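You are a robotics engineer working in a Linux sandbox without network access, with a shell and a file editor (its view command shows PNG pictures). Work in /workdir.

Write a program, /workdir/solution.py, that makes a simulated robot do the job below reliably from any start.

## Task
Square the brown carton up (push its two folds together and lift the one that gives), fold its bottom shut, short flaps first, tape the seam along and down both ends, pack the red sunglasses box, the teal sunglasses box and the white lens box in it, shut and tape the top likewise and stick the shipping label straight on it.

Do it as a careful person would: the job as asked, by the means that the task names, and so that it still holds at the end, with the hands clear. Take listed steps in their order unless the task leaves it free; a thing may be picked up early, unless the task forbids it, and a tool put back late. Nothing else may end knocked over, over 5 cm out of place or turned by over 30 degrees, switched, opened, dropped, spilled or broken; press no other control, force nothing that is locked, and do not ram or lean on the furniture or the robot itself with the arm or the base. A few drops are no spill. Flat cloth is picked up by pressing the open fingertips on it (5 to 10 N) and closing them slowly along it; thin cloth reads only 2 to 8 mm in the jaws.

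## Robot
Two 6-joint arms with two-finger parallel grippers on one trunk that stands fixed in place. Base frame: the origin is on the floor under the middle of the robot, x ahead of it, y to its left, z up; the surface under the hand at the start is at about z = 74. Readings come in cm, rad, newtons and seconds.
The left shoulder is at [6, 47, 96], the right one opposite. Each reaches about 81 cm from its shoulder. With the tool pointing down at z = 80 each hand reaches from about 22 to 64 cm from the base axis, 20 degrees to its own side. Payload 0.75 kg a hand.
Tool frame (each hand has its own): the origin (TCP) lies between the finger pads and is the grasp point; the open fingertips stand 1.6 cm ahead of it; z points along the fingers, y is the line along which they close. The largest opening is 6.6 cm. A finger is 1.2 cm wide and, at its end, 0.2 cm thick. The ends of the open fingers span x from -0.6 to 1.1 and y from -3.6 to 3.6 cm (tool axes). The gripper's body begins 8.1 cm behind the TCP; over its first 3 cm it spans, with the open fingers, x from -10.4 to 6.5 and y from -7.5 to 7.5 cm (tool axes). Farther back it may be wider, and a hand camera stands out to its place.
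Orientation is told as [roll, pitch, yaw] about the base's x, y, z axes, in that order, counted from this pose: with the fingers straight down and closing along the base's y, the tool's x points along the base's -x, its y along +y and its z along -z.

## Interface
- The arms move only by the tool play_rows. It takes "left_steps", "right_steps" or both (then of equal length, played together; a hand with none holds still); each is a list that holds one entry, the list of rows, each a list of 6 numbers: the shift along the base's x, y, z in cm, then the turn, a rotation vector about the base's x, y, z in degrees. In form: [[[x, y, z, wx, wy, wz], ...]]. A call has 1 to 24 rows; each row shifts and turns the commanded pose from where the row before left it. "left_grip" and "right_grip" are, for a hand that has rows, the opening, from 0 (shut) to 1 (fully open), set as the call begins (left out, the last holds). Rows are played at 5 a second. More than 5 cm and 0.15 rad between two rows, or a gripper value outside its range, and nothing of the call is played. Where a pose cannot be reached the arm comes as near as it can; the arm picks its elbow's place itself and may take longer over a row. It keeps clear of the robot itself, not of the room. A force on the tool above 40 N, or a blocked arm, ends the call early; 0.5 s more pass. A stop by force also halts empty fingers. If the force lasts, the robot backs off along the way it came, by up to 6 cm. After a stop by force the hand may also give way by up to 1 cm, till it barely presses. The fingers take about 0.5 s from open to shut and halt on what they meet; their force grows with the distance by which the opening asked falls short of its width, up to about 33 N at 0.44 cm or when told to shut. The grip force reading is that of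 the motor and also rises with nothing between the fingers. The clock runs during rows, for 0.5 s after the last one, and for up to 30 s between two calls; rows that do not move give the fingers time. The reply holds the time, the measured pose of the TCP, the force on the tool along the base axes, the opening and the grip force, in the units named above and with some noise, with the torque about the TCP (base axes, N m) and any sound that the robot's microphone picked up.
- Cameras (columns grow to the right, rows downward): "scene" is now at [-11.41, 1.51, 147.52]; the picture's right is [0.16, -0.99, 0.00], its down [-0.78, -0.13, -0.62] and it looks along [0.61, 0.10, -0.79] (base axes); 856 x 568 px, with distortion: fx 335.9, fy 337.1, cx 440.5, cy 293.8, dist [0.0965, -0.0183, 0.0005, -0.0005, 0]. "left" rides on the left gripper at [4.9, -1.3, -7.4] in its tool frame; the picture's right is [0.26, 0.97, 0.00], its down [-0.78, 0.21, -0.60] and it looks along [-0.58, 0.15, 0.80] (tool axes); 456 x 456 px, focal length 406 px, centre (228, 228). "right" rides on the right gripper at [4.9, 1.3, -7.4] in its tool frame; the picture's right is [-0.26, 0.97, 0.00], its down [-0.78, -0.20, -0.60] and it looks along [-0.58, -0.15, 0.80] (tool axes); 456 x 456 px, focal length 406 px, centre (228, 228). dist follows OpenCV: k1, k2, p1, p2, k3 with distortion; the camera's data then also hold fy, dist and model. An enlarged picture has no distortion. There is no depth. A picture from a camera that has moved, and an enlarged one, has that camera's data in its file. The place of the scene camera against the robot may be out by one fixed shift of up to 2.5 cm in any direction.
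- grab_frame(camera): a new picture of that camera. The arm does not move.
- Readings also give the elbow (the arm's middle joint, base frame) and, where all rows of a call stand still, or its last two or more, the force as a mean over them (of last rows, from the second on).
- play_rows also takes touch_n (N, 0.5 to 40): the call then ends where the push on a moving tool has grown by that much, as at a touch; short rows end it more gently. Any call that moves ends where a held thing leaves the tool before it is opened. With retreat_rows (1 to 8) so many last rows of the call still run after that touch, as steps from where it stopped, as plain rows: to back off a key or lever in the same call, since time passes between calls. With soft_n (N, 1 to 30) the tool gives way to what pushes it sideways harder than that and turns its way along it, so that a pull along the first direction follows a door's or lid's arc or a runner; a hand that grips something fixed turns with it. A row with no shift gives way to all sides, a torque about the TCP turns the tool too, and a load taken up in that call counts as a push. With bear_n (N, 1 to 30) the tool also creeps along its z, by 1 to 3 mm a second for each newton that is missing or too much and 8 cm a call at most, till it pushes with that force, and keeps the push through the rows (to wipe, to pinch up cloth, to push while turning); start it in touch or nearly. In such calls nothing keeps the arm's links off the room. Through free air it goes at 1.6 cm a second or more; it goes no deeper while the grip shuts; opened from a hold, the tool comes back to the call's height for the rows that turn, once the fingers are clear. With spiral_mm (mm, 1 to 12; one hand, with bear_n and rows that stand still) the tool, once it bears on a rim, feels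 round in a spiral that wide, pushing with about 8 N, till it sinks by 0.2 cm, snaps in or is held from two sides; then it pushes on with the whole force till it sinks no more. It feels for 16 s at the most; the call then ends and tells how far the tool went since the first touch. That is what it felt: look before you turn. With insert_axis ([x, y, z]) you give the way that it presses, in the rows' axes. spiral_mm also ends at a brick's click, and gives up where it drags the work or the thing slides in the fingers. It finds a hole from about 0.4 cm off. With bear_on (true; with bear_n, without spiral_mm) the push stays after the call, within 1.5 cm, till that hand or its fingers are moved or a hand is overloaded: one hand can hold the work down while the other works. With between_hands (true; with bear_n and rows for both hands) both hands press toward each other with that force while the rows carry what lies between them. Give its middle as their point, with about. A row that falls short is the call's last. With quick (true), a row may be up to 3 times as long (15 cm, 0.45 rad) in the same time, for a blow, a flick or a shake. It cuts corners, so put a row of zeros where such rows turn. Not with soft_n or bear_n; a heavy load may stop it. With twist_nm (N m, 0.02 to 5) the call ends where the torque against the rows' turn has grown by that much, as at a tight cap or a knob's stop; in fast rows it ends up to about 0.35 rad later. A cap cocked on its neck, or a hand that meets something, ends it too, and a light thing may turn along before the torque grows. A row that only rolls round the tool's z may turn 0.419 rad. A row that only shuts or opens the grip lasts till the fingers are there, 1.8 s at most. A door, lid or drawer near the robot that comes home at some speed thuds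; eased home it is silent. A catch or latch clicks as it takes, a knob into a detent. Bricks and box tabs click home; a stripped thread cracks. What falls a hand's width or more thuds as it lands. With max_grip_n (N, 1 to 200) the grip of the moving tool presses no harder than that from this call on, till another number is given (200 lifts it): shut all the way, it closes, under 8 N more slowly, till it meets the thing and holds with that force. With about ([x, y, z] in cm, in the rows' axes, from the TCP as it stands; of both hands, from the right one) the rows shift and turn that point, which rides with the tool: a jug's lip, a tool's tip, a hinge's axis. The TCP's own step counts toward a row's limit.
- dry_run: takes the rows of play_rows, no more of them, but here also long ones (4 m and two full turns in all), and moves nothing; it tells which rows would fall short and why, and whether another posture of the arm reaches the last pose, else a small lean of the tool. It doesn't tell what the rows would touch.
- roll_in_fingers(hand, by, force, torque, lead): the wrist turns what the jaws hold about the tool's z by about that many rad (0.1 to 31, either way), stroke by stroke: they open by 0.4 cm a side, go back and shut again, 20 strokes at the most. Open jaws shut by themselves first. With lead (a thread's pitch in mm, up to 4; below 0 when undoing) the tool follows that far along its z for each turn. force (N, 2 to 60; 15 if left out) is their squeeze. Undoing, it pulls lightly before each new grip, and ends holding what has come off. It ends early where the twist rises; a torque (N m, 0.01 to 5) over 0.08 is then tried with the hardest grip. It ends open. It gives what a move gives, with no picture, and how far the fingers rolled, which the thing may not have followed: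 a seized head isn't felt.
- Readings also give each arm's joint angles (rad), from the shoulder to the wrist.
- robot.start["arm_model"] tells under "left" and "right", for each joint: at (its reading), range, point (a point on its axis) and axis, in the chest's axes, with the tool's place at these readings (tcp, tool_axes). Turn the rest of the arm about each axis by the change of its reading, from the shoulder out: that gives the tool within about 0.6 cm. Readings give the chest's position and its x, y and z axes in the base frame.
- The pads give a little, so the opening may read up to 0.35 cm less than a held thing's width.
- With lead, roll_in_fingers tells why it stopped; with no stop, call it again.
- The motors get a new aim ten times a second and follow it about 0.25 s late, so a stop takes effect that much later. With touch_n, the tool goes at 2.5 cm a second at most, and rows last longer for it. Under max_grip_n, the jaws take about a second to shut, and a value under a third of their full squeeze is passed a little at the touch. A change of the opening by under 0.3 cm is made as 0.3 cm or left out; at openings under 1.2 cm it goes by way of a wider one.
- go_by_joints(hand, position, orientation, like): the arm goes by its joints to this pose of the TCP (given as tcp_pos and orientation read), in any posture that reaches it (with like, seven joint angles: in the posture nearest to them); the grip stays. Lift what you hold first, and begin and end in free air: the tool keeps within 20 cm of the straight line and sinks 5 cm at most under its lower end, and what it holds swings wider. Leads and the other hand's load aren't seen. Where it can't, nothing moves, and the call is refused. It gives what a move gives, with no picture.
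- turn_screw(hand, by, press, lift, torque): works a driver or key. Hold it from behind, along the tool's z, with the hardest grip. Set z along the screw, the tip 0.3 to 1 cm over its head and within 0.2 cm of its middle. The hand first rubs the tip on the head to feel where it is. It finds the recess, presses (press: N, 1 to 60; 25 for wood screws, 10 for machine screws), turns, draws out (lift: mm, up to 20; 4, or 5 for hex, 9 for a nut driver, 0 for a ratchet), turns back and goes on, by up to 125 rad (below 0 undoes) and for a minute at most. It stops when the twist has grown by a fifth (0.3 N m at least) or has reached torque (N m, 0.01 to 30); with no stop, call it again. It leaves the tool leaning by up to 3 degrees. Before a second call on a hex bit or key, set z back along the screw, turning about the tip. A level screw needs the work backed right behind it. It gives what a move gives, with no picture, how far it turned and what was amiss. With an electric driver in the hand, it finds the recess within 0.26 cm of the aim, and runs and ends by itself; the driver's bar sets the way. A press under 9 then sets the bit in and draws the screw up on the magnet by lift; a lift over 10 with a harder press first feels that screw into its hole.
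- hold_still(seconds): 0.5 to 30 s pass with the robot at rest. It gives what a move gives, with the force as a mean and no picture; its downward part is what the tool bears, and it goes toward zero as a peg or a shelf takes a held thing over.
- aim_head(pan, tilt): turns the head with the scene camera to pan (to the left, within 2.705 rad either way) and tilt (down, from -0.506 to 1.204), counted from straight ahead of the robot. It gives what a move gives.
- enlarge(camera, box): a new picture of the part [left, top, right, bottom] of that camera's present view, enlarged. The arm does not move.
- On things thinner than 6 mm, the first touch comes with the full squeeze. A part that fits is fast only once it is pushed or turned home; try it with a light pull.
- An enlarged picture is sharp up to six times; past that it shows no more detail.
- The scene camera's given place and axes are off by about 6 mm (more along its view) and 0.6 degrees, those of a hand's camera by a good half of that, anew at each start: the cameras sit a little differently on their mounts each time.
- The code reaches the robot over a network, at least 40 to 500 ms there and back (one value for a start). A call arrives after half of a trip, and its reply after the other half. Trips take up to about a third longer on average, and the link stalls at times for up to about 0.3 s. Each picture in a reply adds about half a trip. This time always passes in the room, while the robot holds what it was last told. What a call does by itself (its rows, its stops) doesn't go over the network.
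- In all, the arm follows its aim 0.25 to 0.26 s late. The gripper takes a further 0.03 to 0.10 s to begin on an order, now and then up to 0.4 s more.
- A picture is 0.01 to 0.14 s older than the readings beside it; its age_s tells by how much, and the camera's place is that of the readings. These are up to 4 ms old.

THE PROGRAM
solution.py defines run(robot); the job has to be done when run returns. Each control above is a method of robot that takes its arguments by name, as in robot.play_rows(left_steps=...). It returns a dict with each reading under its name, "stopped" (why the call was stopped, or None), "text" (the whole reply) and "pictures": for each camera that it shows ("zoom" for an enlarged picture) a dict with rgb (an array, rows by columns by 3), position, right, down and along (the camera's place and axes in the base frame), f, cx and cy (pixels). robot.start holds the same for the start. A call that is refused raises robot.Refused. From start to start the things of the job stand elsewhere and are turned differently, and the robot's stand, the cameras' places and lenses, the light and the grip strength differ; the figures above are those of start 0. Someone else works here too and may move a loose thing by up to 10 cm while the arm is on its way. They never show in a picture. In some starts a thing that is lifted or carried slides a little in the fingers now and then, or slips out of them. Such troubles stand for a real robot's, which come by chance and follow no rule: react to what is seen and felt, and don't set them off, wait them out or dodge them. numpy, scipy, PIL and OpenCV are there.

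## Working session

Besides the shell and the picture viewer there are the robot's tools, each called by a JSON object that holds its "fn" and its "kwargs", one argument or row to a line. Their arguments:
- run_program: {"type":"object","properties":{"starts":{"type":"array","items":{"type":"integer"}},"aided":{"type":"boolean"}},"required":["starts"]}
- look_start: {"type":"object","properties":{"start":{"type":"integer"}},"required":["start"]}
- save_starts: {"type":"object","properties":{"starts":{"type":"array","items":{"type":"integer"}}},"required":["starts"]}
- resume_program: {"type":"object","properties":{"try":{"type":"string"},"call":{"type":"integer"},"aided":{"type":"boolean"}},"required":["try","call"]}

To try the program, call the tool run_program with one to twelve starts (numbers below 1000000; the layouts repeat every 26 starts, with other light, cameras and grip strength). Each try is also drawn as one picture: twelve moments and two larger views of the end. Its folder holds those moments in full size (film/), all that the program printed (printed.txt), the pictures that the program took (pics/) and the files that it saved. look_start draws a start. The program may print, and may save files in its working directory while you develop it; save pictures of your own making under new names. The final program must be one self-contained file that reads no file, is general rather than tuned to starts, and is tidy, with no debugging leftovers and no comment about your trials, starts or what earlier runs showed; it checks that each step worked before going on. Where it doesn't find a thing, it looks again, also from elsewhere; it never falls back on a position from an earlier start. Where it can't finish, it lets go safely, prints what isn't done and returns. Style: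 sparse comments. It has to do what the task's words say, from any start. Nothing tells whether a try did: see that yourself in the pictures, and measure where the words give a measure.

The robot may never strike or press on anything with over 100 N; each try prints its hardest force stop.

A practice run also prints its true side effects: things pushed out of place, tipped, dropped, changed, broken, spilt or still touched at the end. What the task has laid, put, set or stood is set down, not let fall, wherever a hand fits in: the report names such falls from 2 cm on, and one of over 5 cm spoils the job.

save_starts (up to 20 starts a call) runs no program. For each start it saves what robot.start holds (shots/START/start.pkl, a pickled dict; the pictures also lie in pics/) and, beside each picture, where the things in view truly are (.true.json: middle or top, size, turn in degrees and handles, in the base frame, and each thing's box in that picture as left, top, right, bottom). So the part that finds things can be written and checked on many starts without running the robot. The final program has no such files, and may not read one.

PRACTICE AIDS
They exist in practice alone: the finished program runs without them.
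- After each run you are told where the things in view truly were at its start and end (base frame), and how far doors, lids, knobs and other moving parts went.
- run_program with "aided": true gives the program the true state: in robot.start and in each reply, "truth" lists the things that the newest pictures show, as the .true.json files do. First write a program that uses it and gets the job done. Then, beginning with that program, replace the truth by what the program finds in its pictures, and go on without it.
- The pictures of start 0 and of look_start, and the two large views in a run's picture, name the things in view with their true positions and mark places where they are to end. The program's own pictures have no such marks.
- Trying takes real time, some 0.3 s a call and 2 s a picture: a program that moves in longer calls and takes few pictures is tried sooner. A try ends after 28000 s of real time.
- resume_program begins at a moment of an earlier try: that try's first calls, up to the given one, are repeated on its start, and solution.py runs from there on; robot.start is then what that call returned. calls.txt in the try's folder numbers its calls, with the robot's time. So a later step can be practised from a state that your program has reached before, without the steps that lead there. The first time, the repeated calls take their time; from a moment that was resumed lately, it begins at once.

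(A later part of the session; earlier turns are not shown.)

```bash
cd /workdir && cat src/40_eye.py
```

```text
def blobs(mask, least):
    """The pixels (column, row) of each patch, the largest first."""
    count, labels, stats, _ = cv2.connectedComponentsWithStats(mask.astype(np.uint8))
    order = sorted(range(1, count), key=lambda i: -stats[i, 4])
    return [np.argwhere(labels == i)[:, ::-1] for i in order[:6] if stats[i, 4] >= least]


def opened(mask, pixels):
    return cv2.morphologyEx(mask.astype(np.uint8), cv2.MORPH_OPEN, np.ones((int(pixels) | 1,) * 2, np.uint8)) > 0


def filled(pixels):
    """The middle of a patch's hull."""
    m = cv2.moments(cv2.convexHull(pixels.astype(np.int32)))
    return vec(m["m10"], m["m01"]) / max(m["m00"], 1)


class Eye:
    def __init__(self, rig):
        self.rig, self.correction, self.frame = rig, np.zeros(6), None
        self.sightings, self.touches = [], []

    # ------------------------------------------------------------ pictures

    def scene(self):
        self.frame = self.rig.robot.grab_frame(camera="scene")["pictures"]["scene"]
        return View(self.frame, self.correction)

    def zoom(self, p, radius, scale=0.5):
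        whole = View(self.frame, self.correction)
        half = np.minimum(radius * whole.pixels_per_cm(p) * vec(1.4, 1), whole.size / 2)
        middle = np.clip(whole.project(p), half, whole.size - half)
        box = [int(c) for c in np.r_[middle - half, middle + half]]
        return View(self.rig.robot.enlarge(camera="scene", box=box)["pictures"]["zoom"], self.correction, scale)

    def closer(self, view, p, radius):
        return self.zoom(p, radius) if view.whole else view

    def hand(self, side, scale=0.7):
        picture = self.rig.robot.grab_frame(camera=side)["pictures"][side]
        (p, R), (q, S) = self.rig.reading(side), self.rig.pose(side)
        at = vec(*picture["position"])
        return View(picture, np.r_[q + S @ R.T @ (at - p) - at, rotvec(S @ R.T)], scale)

    def arms(self, view):
        balls = np.vstack([self.rig.balls(side, tips=True) for side in SIDES])
        if view.origin[0] > 0:
            return ndimage.binary_dilation(view.colour("black") > 0.7, iterations=3)
        near = ndimage.binary_dilation(view.cover(balls + [0, 0, 0, 1.5]) & (view.colour("black") > 0.5), iterations=3)
        return view.cover(balls - [0, 0, 0, 1]) | near

    # ------------------------------------------------------------ the scene camera's place

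    def fingertips(self, side):
        """Notes where the foremost corner of the shut fingertips is seen, if it stands out."""
        rig = self.rig
        p, R = rig.tip(side), rig.pose(side)[1]
        view = self.zoom(p - R[:, 2], 7)
        cm, at = view.pixels_per_cm(p), view.project(p)
        way = unit(at - view.project(p - R[:, 2]))
        corner = vec(0.55 * np.sign((view.project(p + R[:, 0]) - at) @ way), 0, 1.6)
        for patch in blobs(opened(view.colour("black") > 0.5, 3), 4 * cm * cm):
            patch = patch[(np.abs((patch - at) @ (way[1], -way[0])) < 3.5 * cm) & ((patch - at) @ way > -5 * cm)]
            if len(patch) > cm * cm:
                along, across = patch @ way, patch @ (way[1], -way[0])
                end = patch[along > along.max() - 0.15 * cm].mean(0) + 0.14 * cm * way
                widths = [np.ptp(across[along > along.max() - d * cm]) / cm for d in (0.5, 1.5)]
                if widths[0] < 1.2 and 0.9 < widths[1] < 2.6 and norm(end - at) < 4.5 * cm:
                    self.sightings.append((side, rig.angles(side, rig.reading(side)), corner, end, view))
                    return

    def calibrate(self, *touching):
        """Finds the joints' offsets and the scene camera's true place from the sightings, and from fingertips on the table."""
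        self.touches += [(side, self.rig.angles(side, self.rig.reading(side))) for side in touching]

        def misses(x):
            found, offsets = [x / np.r_[[1.5] * 3, [0.4] * 3, [1.3] * 12]], dict(zip(SIDES, (x[6:12], x[12:])))
            for side, q, corner, pixel, view in self.sightings:
                p, R = reached(side, q + offsets[side])
                seen = view.project((p + R @ corner - view.origin - x[:3]) @ spin(x[3:6]) + view.origin)
                found.append((seen - pixel) / view.pixels_per_cm(p) / 0.15)
            for side, q in self.touches:
                p, R = reached(side, q + offsets[side])
                found.append([(p[2] + 1.6 * R[2, 2] - 0.55 * abs(R[2, 0]) - TABLE) / 0.2])
            return np.concatenate(found)

        x = least_squares(misses, np.zeros(18), loss="soft_l1", f_scale=1.5).x
        self.correction, self.rig.offsets = x[:6], dict(zip(SIDES, (x[6:12], x[12:])))
        note("calibrated", x, len(self.sightings), np.median(np.abs(0.15 * misses(x)[18:])).round(2), 0.2 * misses(x)[-2:])

    # ------------------------------------------------------------ the table and what lies on it

    def table(self):
        """The table's near and left edge; the stand may hide the near one, so that is reckoned from the far one."""
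        view = self.scene()
        xs, ys = np.arange(32, 106, 0.25), np.arange(-92, 58, 0.25)
        rows, columns, _ = view.index(np.stack(np.meshgrid(xs, ys, [TABLE], indexing="ij"), -1)[:, :, 0])
        log = np.log(blur(view.rgb, 0.7)[rows, columns] + 4)
        yellow = log[..., 1] - log[..., 2]

        def end(lines, places, least):
            step = np.median(np.clip(lines[:, :-4] - lines[:, 4:], -0.1, 0.1), axis=0) * (places[2:-2] > least)
            return places[2 + int(np.argmax(ndimage.gaussian_filter1d(step, 2)))]

        self.edge = end((yellow + 0.3 * log[..., 1])[xs < 84], ys, 22)
        self.near = end(yellow.T[(ys > self.edge - 26) & (ys < self.edge - 2)], xs, 80) - TABLE_DEPTH
        return self.near, self.edge

    def spots(self, view, likeness, z, size, avoid=(), within=None):
        """The places over the table, at this height, where a patch of about this size stands out most."""
        xs, ys = np.arange(self.near - 8, self.near + 48, 0.5), np.arange(self.edge - 124, self.edge + 4, 0.5)
        places = np.stack(np.meshgrid(xs, ys, [z], indexing="ij"), -1)[:, :, 0]
        seen = view.at(likeness, places).astype(np.float32)
        for box in avoid:
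            seen *= distance(places, box) > 0
        if within:
            seen *= distance(places, within) < 0
        peaks = blur(seen, 0.7 * size) - 0.7 * blur(seen, 2.2 * size)
        tops = np.argwhere((peaks == ndimage.maximum_filter(peaks, int(2 * size))) & (peaks > max(0.08, 0.4 * peaks.max())))
        return [places[i, j] for i, j in sorted(tops, key=lambda t: -peaks[tuple(t)])[:8]]

    def sheet(self, view, p, yaw):
        view = self.closer(view, p, 11)
        match = Match(view, p, "white", 0.25, self.arms(view) & (view.origin[0] < 0))
        q, score, share = match.search(lambda q: box_panels(q, LABEL, p[2]), (p[0], p[1], yaw), (1.5, 1.5, 25), 1200)
        label = Item(q, q[2], LABEL)
        label.centre[2] = p[2]
        note("sheet", q, score, share)
        return label if share > 0.55 and score > 20 else None

    def label_on_feeder(self, view):
        dark, front = blur(view.colour("black"), 1), np.array([(-3.5, y, -z) for y in (-2, 0, 2) for z in (4, 5, 6)])
        spots = [p for p in self.spots(view, view.colour("white"), LABEL_HEIGHT, 8) if view.at(dark, p + front).mean() > 0.25]
        return next(filter(None, (self.sheet(view, p, 0) for p in spots)), None)

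    def label_on(self, K):
        view = self.scene()
        spots = self.spots(view, view.colour("white"), K.top[2], 8, within=block(K.top, K.axes, (26, 19, 2)))
        return self.sheet(view, spots[0], K.yaw) if spots else None

    @staticmethod
    def hub_error(view, gun):
        """How far the red hub of a gun that lies on its side is seen from where it should be."""
        hub = gun.at(*GUN_PARTS[1][0])
        least, errors = 8 * view.pixels_per_cm(hub) ** 2, []
        red = blobs(opened(view.colour("red") > 0.5, 3), least)
        for ring in blobs(view.colour("orange") > 0.5, least) if not gun.roll else ():
            hull = cv2.convexHull(ring.astype(np.int32))
            errors += [level(view.on_plane(filled(p), TABLE + GUN[2]) - hub, 0) for p in red if cv2.pointPolygonTest(hull, tuple(filled(p)), False) > 0]
        return min(errors, key=norm, default=np.zeros(3))

    def behind(self, view, K):
        """What the arms and the standing carton hide."""
        mask = self.arms(view).astype(np.uint8)
        for m, u, v in self.shape(K)(self.row(K)[None])[0][0] if K.corner > 14 else ():
            cv2.fillConvexPoly(mask, view.project(np.array([m + u + v, m + u - v, m - u - v, m - u + v])).astype(np.int32), 1)
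        return mask > 0

    @staticmethod
    def fit_gun(match, p, rest):
        gun = resting_gun(p, 0, *rest)

        def shape(q):
            turns = Rotation.from_euler("z", q[:, 2:], degrees=True).as_matrix()
            return np.c_[q[:, :2], np.full(len(q), gun.centre[2])] - 3.8 * turns[:, :, 0], turns @ gun.axes

        q, score, share = match.search(shape, (p[0], p[1], 0), (2, 2, 110), 1200)
        return score, share, resting_gun(shape(q[None])[0][0], wrap(q[2]), *rest)

    def gun(self, view, K):
        """The tape gun, however it lies."""
        for p in self.spots(view, view.colour("orange") * ~self.behind(view, K), TABLE + 4, 7)[:4]:
            close = self.closer(view, p, 22)
            match = SkinMatch(close, p, self.behind(close, K))
            fits = [self.fit_gun(match, p, rest) for rest in GUN_RESTS]
            score, share, gun = max(fits, key=lambda f: f[0])
            note("gun", gun.centre, round(gun.yaw, 1), gun.roll, [(round(f[0]), round(f[1], 2)) for f in fits])
            if share > 0.35 and score > 40:
                error = self.hub_error(close, gun)
                gun.centre += error * (norm(error) < 1.5)
                return gun
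        return None

    def gun_held(self, hold):
        """How the gun sits in the right hand."""
        p, R = self.rig.pose("right")

        def shape(holds):
            middles, axes = gun_in_hand(holds)
            return p + middles @ R.T, R @ axes

        middle, axes = shape(hold)
        view = self.zoom(middle + axes @ (7, -1, 0), 14)
        match = GunMatch(view, middle, "red", 2, np.zeros(view.rgb.shape[:2], bool))
        seen, _, share = match.search(shape, hold, (0.8, 0.5, 5, 6))
        note("held", seen, share)
        return seen if share > 0.58 and np.abs(seen[2:]).max() < 25 else hold

    @staticmethod
    def fit_box(match, name, guess, spread, size):
        q, score, share = match.search(lambda q: box_panels(q, size, TABLE, name != "white"), guess, spread, 600)
        return score * (1.06 if tuple(size) == BOXES[name] else 1), share, Item(q, q[2], size)

    def boxes(self, view, names, avoid, K):
        """The boxes on the table, on whichever face they lie."""
        found = {}
        before = self.shape(K)(self.row(K)[None])[0][0] if K.corner > 14 else ()
        match = Match(view, vec(45, 10, TABLE), "red", 0.4, self.arms(view), before)
        for name in names:
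            x, y, z = BOXES[name]
            likeness = view.colour(name)
            match.colour = 0.4 * (2 * likeness - 1)
            fits = [self.fit_box(match, name, (p[0], p[1], 0), (x / 10, x / 10, 60), BOXES[name]) for p in self.spots(view, likeness, TABLE + 3.5, (x + y) / 2.5, avoid)]
            for _, _, item in sorted(fits, key=lambda f: -f[0])[:2]:
                close = self.closer(view, item.centre, x / 2 + 5)
                fine = Match(close, item.centre, name, 0.4, self.arms(close), before)
                fits = [self.fit_box(fine, name, (*item.centre[:2], item.yaw), (0.6, 0.6, 8), size) for size in [(x, y, z), (x, z, y)] + [(y, z, x), (z, y, x)] * (x < 10)]
                score, share, item = max(fits, key=lambda f: f[0])
                note("box", name, item.centre, [(round(f[0]), round(f[1], 2)) for f in fits])
                if share > (0.5 if item.size[2] < 6 else 0.68) and score > 1.5 * x and item.centre[0] < self.near + 43:
                    found[name] = item
                    break
        return found

    def inside(self, view, K):
        """The boxes that are to be seen in the open carton. The glare on the long ones is not taken for the white one."""
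        grid = K.middle + np.array(list(product(np.arange(-11, 11.1, 0.5), np.arange(-7.5, 7.6, 0.5), [-0.8]))) @ K.axes.T
        seen = {name: view.at(opened(view.colour(colour) > 0.5, view.pixels_per_cm(K.middle) * 0.6), grid) for name, colour in zip(BOXES, ("red", "teal", "pale"))}
        along = (grid - K.middle) @ K.a * -np.sign(K.a[1])
        seen["white"] &= along > 1.5 + percentile(along, seen["red"] | seen["teal"], 98)
        note("inside", {name: 0.25 * cells.sum() for name, cells in seen.items()})
        return {name for name, cells in seen.items() if 0.25 * cells.sum() > 5}

    # ------------------------------------------------------------ the carton

    @staticmethod
    def shape(K):
        return lambda q: carton_panels(q, None if K.lies else K.middle[2], K.based, K.sealed)

    @staticmethod
    def row(K):
        return vec(*(K.foot if K.lies else K.middle)[:2], K.yaw, K.corner, *K.flaps.values())

    def fit_carton(self, match, K, far=1.0):
        fixed, free = K.sealed or K.lies and not K.based, not K.based and min(K.flaps.values()) < 60
        spread = (4 * far, 4 * far, 12 * far, (9 + 9 * K.lies) * far * free) + (12 * (not fixed),) * 4
        q, score, share = match.search(self.shape(K), self.row(K), spread, int(2500 * far))
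        if K.lies:
            seen, share = Carton.lying(q, wrap(q[2]), max(q[3], 2), K.based), share / np.interp(q[3], [6, 14], [0.62, 1])
        else:
            seen = Carton(level(q, K.middle[2]), heading(q[2]), EZ, q[3], dict(zip(FLAPS, q[4:])))
        return score, share, seen

    def carton(self, K, others=()):
        """The carton near where it is expected; else anywhere, and also as it may be after a mishap if that fits much better."""
        view = self.zoom(K.middle, 27)
        score, share, seen = self.fit_carton(Match(view, K.middle, "brown", 0.08, self.arms(view)), K)
        note("carton", round(score), round(share, 2))
        if share < 0.6 or norm(seen.middle - K.middle) > 8:
            view = self.zoom(vec(42, -10, TABLE + 6), 38, 0.7)
            match = Match(view, K.middle, "brown", 0.08, self.arms(view))
            fits = [self.fit_carton(match, other, 2.5) for other in (seen, *others)]
            note("wide", [(round(f[0]), round(f[1], 2)) for f in fits])
            score, share, seen = max(fits, key=lambda f: f[0] * (1.25 if f is fits[0] else 1))
        if share < 0.4:
            raise Trouble("the carton isn't to be seen")
        return seen

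    def moved(self, shape, row, p, radius, colour, weight, least=1.3, farthest=99):
        """The new row of a shape that is clearly seen somewhere else than where it was, else None."""
        view, fixed = self.zoom(p, radius), [0] * (len(row) - 3)
        match = Match(view, p, colour, weight, self.arms(view))
        q, score, share = match.search(shape, row, [4, 4, 10] + fixed, 1500)
        here = match.search(shape, row, [0.2, 0.2, 0.5] + fixed, 30)[1]
        note("moved?", colour, (q - row)[:3], round(score), round(here), round(share, 2))
        clear = score > max(here, 0) + 0.3 * least * radius and norm((q - row)[:2]) < farthest
        return tuple(q) if clear and norm((q - row)[:3] / (1, 1, 4)) > least else None

    def carton_moved(self, K, least=1.3):
        return self.moved(self.shape(K), self.row(K), K.middle, 27, "brown", 0.08, least)

    def box_moved(self, name, item):
        return self.moved(lambda q: box_panels(q, item.size, TABLE, name != "white"), vec(*item.centre[:2], item.yaw), item.centre, 16, name, 0.4, farthest=12)

    def tape_on(self, view, points, across):
        """Whether each of the points has tape on it."""
        orange = view.colour("orange")
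        return np.mean([view.at(orange, np.array(points) + d * across) for d in np.linspace(-1.2, 1.2, 5)], axis=0) > 0.4
```

```bash
cd /workdir && cat src/10_core.py
```

```text
"""Squares up a carton, shuts and tapes it, packs it and labels it. Lengths are in cm, angles in degrees."""
from contextlib import suppress
from itertools import product

import cv2
import numpy as np
from scipy import ndimage
from scipy.optimize import least_squares, minimize
from scipy.spatial.transform import Rotation

TABLE, TABLE_DEPTH = 74.0, 70.0
EX, EY, EZ = np.eye(3)
DOWN = np.diag([-1.0, 1.0, -1.0])
SIDES = ("left", "right")
OPEN, NO_LOAD = 6.6, np.zeros((0, 4))


class Trouble(Exception):
    """A step did not work."""


class NoWay(Trouble):
    """An arm can't get there."""


class NoPlan(NoWay):
    """A move was not begun."""


class Short(NoWay):
    """A move ended at the limit of the arm's reach."""


def first_of(action, choices):
    """Does an action with the first of the choices for which there is a plan."""
    for choice in choices[:-1]:
        with suppress(NoPlan):
            return action(*choice)
    return action(*choices[-1])


# ---------------------------------------------------------------- geometry

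def vec(*v):
    return np.array(v, float)


def norm(v):
    return float(np.linalg.norm(v))


def unit(v):
    return np.asarray(v, float) / (norm(v) + 1e-12)


def sin(deg):
    return np.sin(np.radians(deg))


def cos(deg):
    return np.cos(np.radians(deg))


def spin(w):
    return cv2.Rodrigues(np.radians(np.asarray(w, float)))[0]


def turn(axis, deg):
    return spin(unit(axis) * deg)


def rotvec(R):
    return np.degrees(Rotation.from_matrix(R).as_rotvec())


def wrap(a, period=360.0):
    return (a + period / 2) % period - period / 2


def heading(deg):
    return vec(cos(deg), sin(deg), 0)


def azimuth(v):
    return float(np.degrees(np.arctan2(v[1], v[0])))


def level(p, z):
    return vec(p[0], p[1], z)


def tool(z, y):
    """Tool axes with the fingers along z, closing as nearly as possible along y."""
    z = unit(z)
    y = unit(y - z * np.dot(y, z))
    return np.column_stack([np.cross(y, z), y, z])


def leaning(yaw, lean, roll=0.0):
    """Fingers down, leaning toward the heading yaw; without roll the hand camera is below."""
    return turn(EZ, yaw) @ turn(EY, -lean) @ DOWN @ turn(EZ, roll)


def tip(p, R):
    """The pose that puts the fingertips at p."""
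    return p - 1.6 * R[:, 2], R


def shifted(pose, d):
    return pose[0] + d, pose[1]


def backed(pose, d):
    return shifted(pose, -d * pose[1][:, 2])


def between(path, cm=3.0, deg=6.0):
    yield path[0]
    for (p, R), (q, S) in zip(path, path[1:]):
        w = rotvec(S @ R.T)
        n = int(max(norm(q - p) / cm, norm(w) / deg)) + 1
        for t in np.arange(1, n + 1) / n:
            yield p + t * (q - p), spin(t * w) @ R


# ---------------------------------------------------------------- the arms

SHOULDER = {"left": vec(6, 47, 96), "right": vec(6, -47, 96)}
UPPER, FORE, HAND, CRANK = 30.594, 30.0, 20.0, 11.31
LIMITS = np.array([[-175, 175], [-104, 70], [16, 178], [-175, 175], [-105, 126], [-175, 175]], float)
SENSE = {"left": vec(-1, 1, 1, -1, 1, -1), "right": np.ones(6)}
FLANGE = np.array([[0, 0, -1.0], [0, 1, 0], [1, 0, 0]])


def elbow(side, q):
    return SHOULDER[side] + UPPER * (heading(q[0]) * sin(q[1] + CRANK) + EZ * cos(q[1] + CRANK))


def forearm(q):
    return turn(EZ, q[0]) @ turn(EY, q[1] + q[2] - 90)


def reached(side, q):
    F = forearm(q)
    R = F @ turn(EX, q[3]) @ turn(EY, q[4]) @ turn(EX, q[5]) @ FLANGE.T
    return elbow(side, q) + FORE * F[:, 0] + HAND * R[:, 2], R


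def postures(side, p, R):
    """The two elbow-up sets of joint angles of a pose, and the reach that is left."""
    w = p - HAND * R[:, 2] - SHOULDER[side]
    d = norm(w)
    bend = np.degrees(np.arccos(np.clip((d * d - UPPER ** 2 - FORE ** 2) / (2 * UPPER * FORE), -1, 1)))
    upper = np.degrees(np.arctan2(np.hypot(w[0], w[1]), w[2]) - np.arctan2(FORE * sin(bend), UPPER + FORE * cos(bend)))
    arm = [azimuth(w), upper - CRANK, bend + CRANK]
    M = forearm(arm).T @ R @ FLANGE
    a, b, c = np.degrees([np.arctan2(M[1, 0], -M[2, 0]), np.arccos(np.clip(M[0, 0], -1, 1)), np.arctan2(M[0, 1], M[0, 2])])
    return [vec(*arm, a, b, c), vec(*arm, wrap(a + 180), -b, wrap(c + 180))], UPPER + FORE - d


def within(side, p, R):
    """The pose itself, or the nearest that the arm reaches."""
    w = p - HAND * R[:, 2] - SHOULDER[side]
    return p - unit(w) * max(0.0, norm(w) - UPPER - FORE + 0.5), R


def margin(side, path, q):
    """The least room that the joints keep along a path begun in the posture q, and the last posture."""
    least = 90.0
    for p, R in between(path):
        both, spare = postures(side, p, R)
        both = [q + wrap(c - q) for c in both]
        step = [np.abs(c - q)[3:].sum() for c in both]
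        q = both[int(np.argmin(step))]
        least = min(least, (q - LIMITS[:, 0]).min(), (LIMITS[:, 1] - q).min(), 10 * (spare - 0.4), 110 - min(step), abs(q[4]))
    return least, q


def roomiest(side, path):
    """The most room that a path can be followed with, and the posture to begin it in."""
    return max(((margin(side, path, q)[0], q) for q in postures(side, *path[0])[0]), key=lambda m: m[0])


def arm_balls(side, p, R, gap=0.0, tips=False):
    """Hand and forearm as balls (x, y, z, radius); the last two centimetres of the fingers only with tips."""
    finger = [(0.3, 0.7)] * tips + [(3.2, 0.9), (5.3, 1.4), (7.6, 1.8)]
    hand = [(-0.1 * d, k * (gap / 2 + 0.8 * r), 1.6 - d, r) for k in (-1, 1) for d, r in finger]
    hand += [(x, y, -9.8, 1.8) for x in (-0.7, 0.7) for y in (-5.7, -2.9, 0, 2.9, 5.7)]
    hand += [(x, y, -10.2, 2.0) for x in (-8.4, -5.4) for y in (-0.6, 0.6)]
    hand += [(4.9, -1.3 if side == "left" else 1.3, -8.0, 1.7), (0, 0, -13.5, 3.4), (0, 0, -17, 3.4), (0, 0, -20.5, 3.6)]
    balls = np.array(hand)
    balls[:, :3] = p + balls[:, :3] @ R.T
    fore = np.linspace(p - HAND * R[:, 2], elbow(side, postures(side, p, R)[0][0]), 6)[1:]
    return np.vstack([balls, np.c_[fore, np.full(5, 3.4)]])


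def block(centre, axes, size):
    return np.asarray(centre, float), np.asarray(axes, float), np.asarray(size, float) / 2


STAND = [block((-12, 0, 42), np.eye(3), (60, 200, 84))] + [block(p - 6 * EZ, np.eye(3), (13, 13, 16)) for p in SHOULDER.values()]


def distance(points, box):
    centre, axes, half = box
    d = np.abs((points - centre) @ axes) - half
    return np.linalg.norm(np.maximum(d, 0), axis=-1) + np.minimum(d.max(-1), 0)


def clearance(balls, blocks, other=None):
    least = (balls[:, 2] - balls[:, 3] + np.where(balls[:, 3] < 1.5, 0.8, -0.5)).min() - TABLE
    for box in blocks:
        least = min(least, (distance(balls[:, :3], box) - balls[:, 3]).min())
    if other is not None:
        apart = np.linalg.norm(balls[:, None, :3] - other[:, :3], axis=2) - balls[:, None, 3] - other[:, 3]
        least = min(least, apart.min() - 2.0)
    return least


def merit(side, path, blocks, gap=0.0, others=None, floor=-9.0):
    """How well a path suits an arm, up to 2: the lesser of its clearance and a tenth of its joints' room."""
    least = min(2.0, *(postures(side, p, R)[1] - 0.4 for p, R in path))
    for i, (p, R) in enumerate(path):
        if least < floor:
            return least
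        other = None if others is None else others[min(i, len(others) - 1)]
        least = min(least, clearance(arm_balls(side, p, R, gap), blocks, other))
    return least if least < floor else min(least, roomiest(side, path)[0] / 10)


def choose(side, options, blocks, gap=0.0, others=None):
    """Of the options (cost, path, anything), the one whose merit exceeds its cost most; its merit comes first."""
    best, score = None, -np.inf
    for option in sorted(options, key=lambda o: o[0]):
        if 2.0 - option[0] <= score:
            break
        m = merit(side, option[1], blocks, gap, others, score + option[0])
        if m - option[0] - 3 * (m < 0) > score:
            best, score = (m, *option[1:]), m - option[0] - 3 * (m < 0)
    return best


class Rig:
    """Moves the arms. Readings and orders are in the motors' terms; all else is corrected for the joints' offsets."""

    def __init__(self, robot):
        self.robot, self.state = robot, robot.start
        self.order, self.lost = {s: self.reading(s) for s in SIDES}, set()
        self.offsets = dict.fromkeys(SIDES, np.zeros(6))
        self.load = dict.fromkeys(SIDES, NO_LOAD)

    def reading(self, side):
        R = Rotation.from_euler("xyz", self.state[side + "_orientation"]).as_matrix() @ DOWN
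        return vec(*self.state[side + "_tcp_pos"]), R

    def angles(self, side, pose):
        return postures(side, *pose)[0][int(self.joints(side)[4] < 0)]

    def corrected(self, side, pose, way=1):
        return reached(side, self.angles(side, pose) + way * self.offsets[side])

    def pose(self, side):
        return self.corrected(side, self.reading(side))

    @property
    def aim(self):
        return {s: self.corrected(s, self.order[s]) for s in SIDES}

    def tip(self, side):
        p, R = self.pose(side)
        return p + 1.6 * R[:, 2]

    def force(self, side):
        return vec(*self.state[side + "_wrist_force"])

    def gap(self, side):
        return self.state[side + "_finger_gap"]

    def joints(self, side):
        q = np.degrees(np.delete(self.state[side + "_joint angles"], 2))
        return q * SENSE[side] + self.offsets[side]

    def balls(self, side, pose=None, gap=None, tips=False):
        """An arm and what it holds, as it stands or at a pose."""
        p, R = pose or self.pose(side)
        load = np.c_[p + self.load[side][:, :3] @ R.T, self.load[side][:, 3]]
        return np.vstack([arm_balls(side, p, R, self.gap(side) if gap is None else gap, tips), load])

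    def move(self, paths, speed=12.0, turning=35.0, gaps=None, **options):
        """Follows a pose or a list of poses with each hand named. With touch_n it tells whether it was stopped."""
        paths = {s: p if isinstance(p, list) else [p] for s, p in paths.items()}
        rows, at = {s: [] for s in paths}, dict(self.order)
        for k in range(max(map(len, paths.values()))):
            legs = {}
            for s, path in paths.items():
                p, R = self.corrected(s, within(s, *path[min(k, len(path) - 1)]), -1)
                legs[s], at[s] = np.r_[p - at[s][0], rotvec(R @ at[s][1].T)], (p, R)
            seconds = max(max(norm(d[:3]) / speed, norm(d[3:]) / turning) for d in legs.values())
            n = max(1, int(np.ceil(5 * seconds - 1e-6)))
            for s, d in legs.items():
                rows[s] += [(d / n).tolist()] * n
        for i in range(0, max(map(len, rows.values())), 24):
            call = {s + "_steps": [r[i:i + 24]] for s, r in rows.items()}
            call.update({s + "_grip": float(np.clip(g / OPEN, 0, 1)) for s, g in (gaps or {}).items()})
            self.state = self.robot.play_rows(**call, **options)
            stop, short = self.state["stopped"] or "", "out of reach" in self.state["text"]
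            if "as much as was asked" in stop and not short:
                for s in paths:
                    (p, R), (q, S) = self.order[s], at[s]
                    t = (self.reading(s)[0] - p) @ (q - p) / (norm(q - p) ** 2 + 1e-9)
                    self.order[s] = p + t * (q - p), spin(t * rotvec(S @ R.T)) @ R
                self.lost.update(paths)
                return True
            if stop:
                raise self.mishap(stop)
            if short:
                self.lose_track(paths)
                if any(norm(self.order[s][0] - at[s][0]) > 1.5 or norm(rotvec(self.order[s][1] @ at[s][1].T)) > 9 for s in paths):
                    raise Short("a pose is out of reach")
                return False
        self.order = at
        return False

    def lose_track(self, sides):
        self.order.update({s: self.reading(s) for s in sides})
        self.lost.update(sides)

    def mishap(self, why):
        """A stop resets the orders of both hands."""
        self.lose_track(SIDES)
        for side in SIDES:
            if "left the tool" in why and side + " hand" in why:
                self.load[side] = NO_LOAD
        return (Trouble if "left the tool" in why or "force" in why else NoWay)(why)

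    def nudge(self, side, d, **options):
        return self.move({side: shifted(self.aim[side], d)}, **options)

    def grip(self, side, gap, **options):
        self.move({side: self.aim[side]}, gaps={side: gap}, **options)

    def wait(self, seconds):
        self.state = self.robot.hold_still(seconds=seconds)

    def settle(self, side, p):
        """Takes up the lag that the joints' friction leaves."""
        lag = p - self.pose(side)[0]
        if norm(lag) > 0.15:
            with suppress(Short):
                self.nudge(side, lag * min(1.0, 1.5 / norm(lag)), speed=4)

    def touch(self, side, d, newtons=7):
        """Feels along d. Friction can pass for a touch, so a firmer push has to stop at the same place. Gives the fingertips' place."""
        end, way, last = self.tip(side) + d, unit(d), None
        for _ in range(12):
            left = (end - self.tip(side)) @ way
            if left < 0.1:
                return None
            try:
                stopped = self.nudge(side, (left + 0.6 + (last is not None)) * way, speed=2, touch_n=newtons + 5 * (last is not None))
            except Short:
                return None
            if stopped:
                if last is not None and (self.tip(side) - last) @ way < 0.2:
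                    break
                last = self.tip(side)
        return self.tip(side)

    def hop(self, side, q, halvings=3):
        p, R = reached(side, q - self.offsets[side])
        like = np.radians(np.insert((q - self.offsets[side]) * SENSE[side], 2, 0))
        try:
            self.state = self.robot.go_by_joints(hand=side, position=p.tolist(), like=like.tolist(),
                                                 orientation=Rotation.from_matrix(R @ DOWN).as_euler("xyz").tolist())
        except self.robot.Refused as refusal:
            if not halvings:
                raise Trouble(str(refusal))
            self.hop(side, (self.joints(side) + q) / 2, halvings - 1)
            return self.hop(side, q, halvings - 1)
        if self.state["stopped"]:
            raise self.mishap(self.state["stopped"])
        self.order[side] = p, R
        self.lost.discard(side)

    def travel(self, side, path, blocks, gap=None):
        """Goes through free air to the first pose of a path, in a posture that can follow the whole of it."""
        for _ in range(2):
            try:
                return self.route(side, path, blocks, gap)
            except NoWay:
                q = self.joints(side)
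                q[1:3] += max(0, 40 - q[2]) * vec(-0.6, 1)
                self.hop(side, np.clip(q, LIMITS[:, 0] + 8, LIMITS[:, 1] - 8))
        self.route(side, path, blocks, gap)

    def route(self, side, path, blocks, gap):
        other = self.balls(SIDES[side == "left"])

        def free(q):
            return clearance(self.balls(side, reached(side, q), gap, True), blocks, other)

        for _ in range(3):
            pose = self.pose(side)
            ways = [2.5 * way for way in (0 * EZ, EZ, -pose[1][:, 2])]
            rooms = [clearance(self.balls(side, shifted(pose, 2 * way), None, True), blocks, other) for way in ways]
            if rooms[0] > 1.2 or max(rooms) < rooms[0] + 0.5:
                break
            self.nudge(side, ways[int(np.argmax(rooms))], speed=8)
        now = self.joints(side)
        room, goal = roomiest(side, path)
        for q in postures(side, *path[0])[0]:
            if q[4] * now[4] > 0 and margin(side, path, q)[0] >= min(room, 20):
                goal = q
        gap = self.gap(side) if gap is None else gap
        if gap < self.gap(side) - 0.3 or gap > self.gap(side) + 0.3 and free(now) > 1:
            self.grip(side, gap)

        def length(a, b):
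            return np.abs((b - a) * [1.6, 1.6, 1.4, 1, 1, 0.8]).max() + 1e-6

        def rooms_along(route):
            for a, b in zip([now] + route, route):
                t = 0.0
                while t < 1:
                    room = free(a + t * (b - a))
                    yield room
                    t += np.clip(1.5 * room, 2, 7) / length(a, b)

        def raised(q, yaw, reach):
            return np.r_[yaw, postures(side, SHOULDER[side] + vec(reach, 0, 12), DOWN)[0][0][1:3], q[3:]]

        def lifted(q, height):
            p, R = reached(side, q)
            both, spare = postures(side, p + height * EZ, R)
            return min((q + wrap(c - q) for c in both), key=lambda c: np.abs(c - q).sum())

        routes = [[goal]] if goal[4] * now[4] > 0 else []
        for height in (4, 8) if routes else ():
            route = [lifted(now, height), lifted(goal, height), goal]
            routes += [route] * all((LIMITS[:, 0] + 3 < q).all() and (q < LIMITS[:, 1] - 3).all() for q in route)
        for reach in (42, 34, 26):
            up, down = raised(now, now[0], reach), raised(goal, goal[0], reach)
            if goal[4] * now[4] > 0:
                routes += [[down, goal], [up, goal], [up, down, goal]]
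            routes += [[up, raised(now, now[0] / 3, reach), raised(goal, now[0] / 3, reach), down, goal]]
        needed = min(3.0, free(now) - 0.3, free(goal) - 0.3)
        dice, fixed, score, best = np.random.default_rng(0), len(routes), min(needed, 0), None
        for i in range(fixed + 200):
            if i >= fixed:
                via = np.linspace(now, goal, 5)[1:4:2] + dice.normal(size=(2, 6)) * (14, 12, 12, 25, 12, 25)
                routes.append([*np.clip(via, LIMITS[:, 0] + 8, LIMITS[:, 1] - 8), goal])
            least = needed
            for room in rooms_along(routes[i]):
                least = min(least, room)
                if least < score:
                    break
            else:
                score, best = least, routes[i]
            if best and (score >= needed or i >= fixed - 1 and score > 1):
                break
        if not best:
            raise NoWay("no free way for the %s arm" % side)
        route, poses = best, []
        pace = dict(speed=10, turning=20) if len(self.load[side]) else dict(speed=24, turning=42)
        for a, b in zip([now] + route, route):
            if a[4] * b[4] > 0 and min(abs(a[4]), abs(b[4])) > 12:
                poses += [reached(side, q) for q in np.linspace(a, b, int(length(a, b) / 7) + 2)[1:]]
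                continue
            if poses:
                self.move({side: poses}, **pace)
            poses = []
            self.hop(side, b)
        self.move({side: poses + [path[0]]}, **pace)
        if gap > self.gap(side) + 0.3:
            self.grip(side, gap)
        astray = not len(self.load[side]) and norm(self.reading(side)[0] - self.order[side][0]) > 2
        if (side in self.lost or astray) and free(goal) > 1.5:
            self.hop(side, goal)
```

```bash
cd /workdir && ls runs/103_start13 runs/103_start13/film | head -40; cat tmp/pp.py; cat dev/log.py
```

```text
runs/103_start13:
calls.txt
film
film.png
log.txt
mark_0.pkl
mark_1002.pkl
mark_1008.pkl
mark_102.pkl
mark_1030.pkl
mark_1066.pkl
mark_134.pkl
mark_167.pkl
mark_192.pkl
mark_205.pkl
mark_267.pkl
mark_271.pkl
mark_291.pkl
mark_305.pkl
mark_321.pkl
mark_345.pkl
mark_367.pkl
mark_380.pkl
mark_383.pkl
mark_407.pkl
mark_538.pkl
mark_546.pkl
mark_551.pkl
mark_578.pkl
mark_596.pkl
mark_600.pkl
mark_617.pkl
mark_646.pkl
mark_689.pkl
mark_710.pkl
mark_740.pkl
mark_748.pkl
mark_766.pkl
mark_77.pkl
mark_779.pkl
"""pp.py cols width run:call ... (crop factor in env C)"""
import sys,glob,os,re,cv2,numpy as np
cols,W=int(sys.argv[1]),int(sys.argv[2]); C=float(os.environ.get('C',1)); ims=[]
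for a in sys.argv[3:]:
    run,call=a.split(':'); run=run if '_' in run else run[:3]+'_start'+run[4:]
    d=sorted(glob.glob('/workdir/runs/%s'%run))[-1]
    hand=call[0] in 'lr' and {'l':'left','r':'right'}[call[0]]; call=int(call.lstrip('lr'))
    z=sorted(glob.glob(d+'/pics/*%s.png'%(hand or 'zoom')),key=lambda f:int(os.path.basename(f).split('_')[0]))
    calls=[int(l.split()[0]) for l in open(d+'/log.txt') if re.match(r"\d+ grab_ \{'camera': '%s"%hand if hand else r'\d+ enlar',l)]
    m=dict(zip(calls[::-1],z[::-1])); c=min((c for c in m if c>=call),default=max(m)); im=cv2.imread(m[c]); h,w=im.shape[:2]
    im=im[int(h*(1-C)/2):int(h*(1+C)/2),int(w*(1-C)/2):int(w*(1+C)/2)]; H=W*2//3; s=min(W/im.shape[1],H/im.shape[0]); im=cv2.resize(im,None,fx=s,fy=s,interpolation=cv2.INTER_AREA)
    o=np.zeros((H,W,3),np.uint8); o[:im.shape[0],:im.shape[1]]=im[:H,:W]; cv2.putText(o,'%s:%d'%(run[2:3]+run[9:],c),(3,14),0,0.5,(0,255,255)); ims.append(o)
ims+=[0*ims[0]]*(-len(ims)%cols); cv2.imwrite('/workdir/tmp/m.png',np.vstack([np.hstack(ims[i:i+cols]) for i in range(0,len(ims),cols)]))


np.set_printoptions(suppress=True, precision=2, linewidth=200, legacy="1.25")
TRUTH, NOTES = {}, open("notes.txt", "w")


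def note(*a):
    print("  ", *a, file=NOTES, flush=True)


class Logged:
    """Writes every call to log.txt."""
    def __init__(self, robot):
        self.r, self.start, self.Refused, self.n, self.f, self.rig = robot, robot.start, robot.Refused, 0, open("log.txt", "w"), None

    def __getattr__(self, name):
        def call(**kw):
            s = getattr(self.r, name)(**kw)
            self.n += 1
            if "truth" in s:
                TRUTH.update({t["name"].replace("brown carton ", ""): dict(t, n=self.n) for t in s["truth"]})
            line = "%d %s %s" % (self.n, name[:5], {k: (round(v, 2) if isinstance(v, float) else v) for k, v in kw.items() if "steps" not in k and k not in ("position", "orientation", "like", "box")} or "")
            for side in SIDES:
                if side + "_steps" in kw or kw.get("hand") == side or name == "hold_still":
                    R = Rotation.from_euler("xyz", s[side + "_orientation"]).as_matrix() @ DOWN
                    d = np.sum(kw.get(side + "_steps", [[[0] * 6]])[0], 0)
                    line += " %s d%s tip%s F%s g%.1f" % (side[0].upper(), np.round(d[:3], 1), np.round(vec(*s[side + "_tcp_pos"]) + 1.6 * R[:, 2], 1), np.round(s[side + "_wrist_force"]), s[side + "_finger_gap"])
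            self.f.write(line + (" STOP " + str(s["stopped"]) if s.get("stopped") else "") + " " + str(s.get("sound", "") or "") + "\n")
            if "out of reach" in s.get("text", ""):
                self.f.write("   TEXT " + " ".join(l for l in s["text"].splitlines() if "reach" in l)[:600] + str([np.degrees(s[k + "_joint angles"]).round() for k in SIDES]) + "\n")
            self.f.flush()
            return s
        return call


def mark(j, tag):
    """A point to resume from."""
    import pickle
    if not isinstance(j.rig.robot, Logged):
        return
    def flat(o):
        return ("obj", type(o).__name__, {k: v for k, v in o.__dict__.items() if k != "rgb"}) if isinstance(o, (Item, Carton, View)) else {k: flat(v) for k, v in o.items()} if isinstance(o, dict) else type(o)(map(flat, o)) if type(o) in (tuple, list) else o
    n = j.rig.robot.n + globals().get("BASE", 0)
    keep = {"job": flat({k: v for k, v in j.__dict__.items() if k not in ("rig", "eye")}), "order": j.rig.order, "offsets": j.rig.offsets, "lost": j.rig.lost, "load": j.rig.load, "n": n,
            "eye": flat({k: v for k, v in j.eye.__dict__.items() if k in ("correction", "near", "edge", "sightings", "touches")})}
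    if keep["eye"].get("frame"): keep["eye"]["frame"] = dict(keep["eye"]["frame"], rgb=np.zeros((568, 856, 3), np.uint8)[:0])
    pickle.dump(keep, open("mark_%d.pkl" % n, "wb"))
    note("MARK", tag, n, "t=%.0f" % j.rig.state["clock"])
    j.rig.robot.f.write("MARK %s\n" % tag)


def resumed(robot):
    import pickle, base64
    global BASE
    def back(o):
        if isinstance(o, tuple) and len(o) == 3 and isinstance(o[0], str) and o[0] == "obj":
            x = object.__new__(globals()[o[1]]); x.__dict__.update(o[2]); return x
        return {k: back(v) for k, v in o.items()} if isinstance(o, dict) else type(o)(map(back, o)) if type(o) in (tuple, list) else o
    keep = pickle.loads(base64.b64decode(STATE))
    j = Job(Logged(robot))
    j.__dict__.update(back(keep["job"])); j.eye.__dict__.update(back(keep["eye"]))
    j.eye.scene()
    j.rig.order, j.rig.offsets, j.rig.lost, BASE = keep["order"], keep["offsets"], keep["lost"], keep["n"]
    j.rig.load = keep.get("load", j.rig.load)
    return j




def show(self, tag, p=None, r=24):
    if tag == "wall":
        s, was = p, p.hold
        free = s.at; s.hold = self.gun_held(was); A = s.axes.T @ self.rig.pose("right")[1] @ gun_in_hand(s.hold)[1]
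        note("WALL", self.rig.robot.n, "aim", s.aim, "free", free, "true", s.at, "rise %.0f" % np.degrees(np.arctan2(-A[2, 0], -A[0, 0])), "axis", A[:, 2]); s.hold = was
        return
    t = {k.replace(" flap", "").replace("bottom", "B").replace("top", "T"): round(v["now"]) for k, v in TRUTH.items() if "now" in v and v["n"] >= self.rig.robot.n - 3}
    if any(w in tag for w in SHOW):
        self.zoom(vec(42, -10, 85) if p is None else p, r)
        note("show", tag, self.rig.robot.n)


Eye.show, SHOW, TROUBLES, LAST = show, ("inside", "hanging", "before pinch", "clasp 3"), 6, 99
_persist_look = Job.look


def look(self):
    K = _persist_look(self)
    t = TRUTH.get("brown carton", {})
    a = {k.split()[0][0] + k.split()[1][0]: round(v["now"]) for k, v in TRUTH.items() if "now" in v and v["n"] >= self.rig.robot.n - 2}
    note("LOOK", self.rig.robot.n + globals().get("BASE", 0), "lies" if K.lies else "z%.0f" % K.middle[2], Eye.row(K).round(1), "| truth", t.get("centre"), t.get("yaw"), str(a).replace("'", "").replace(": ", ""))
    return K


Job.look = look


def run(robot):
    import time
    j = resumed(robot) if "STATE" in globals() and robot.start["clock"] > 1 else Job(Logged(robot))
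    steps, persist = j.steps()[getattr(j, "stage", 0):LAST + 1], j.persist
    Job.steps = lambda self: steps
    count = iter(range(getattr(j, "stage", 0), 99))

    def staged(self, step, rounds):
        self.stage = next(count)
        return persist(step, rounds)
    Job.persist = staged
    print("UNDONE", j.work(), "cpu", round(time.process_time()))
```

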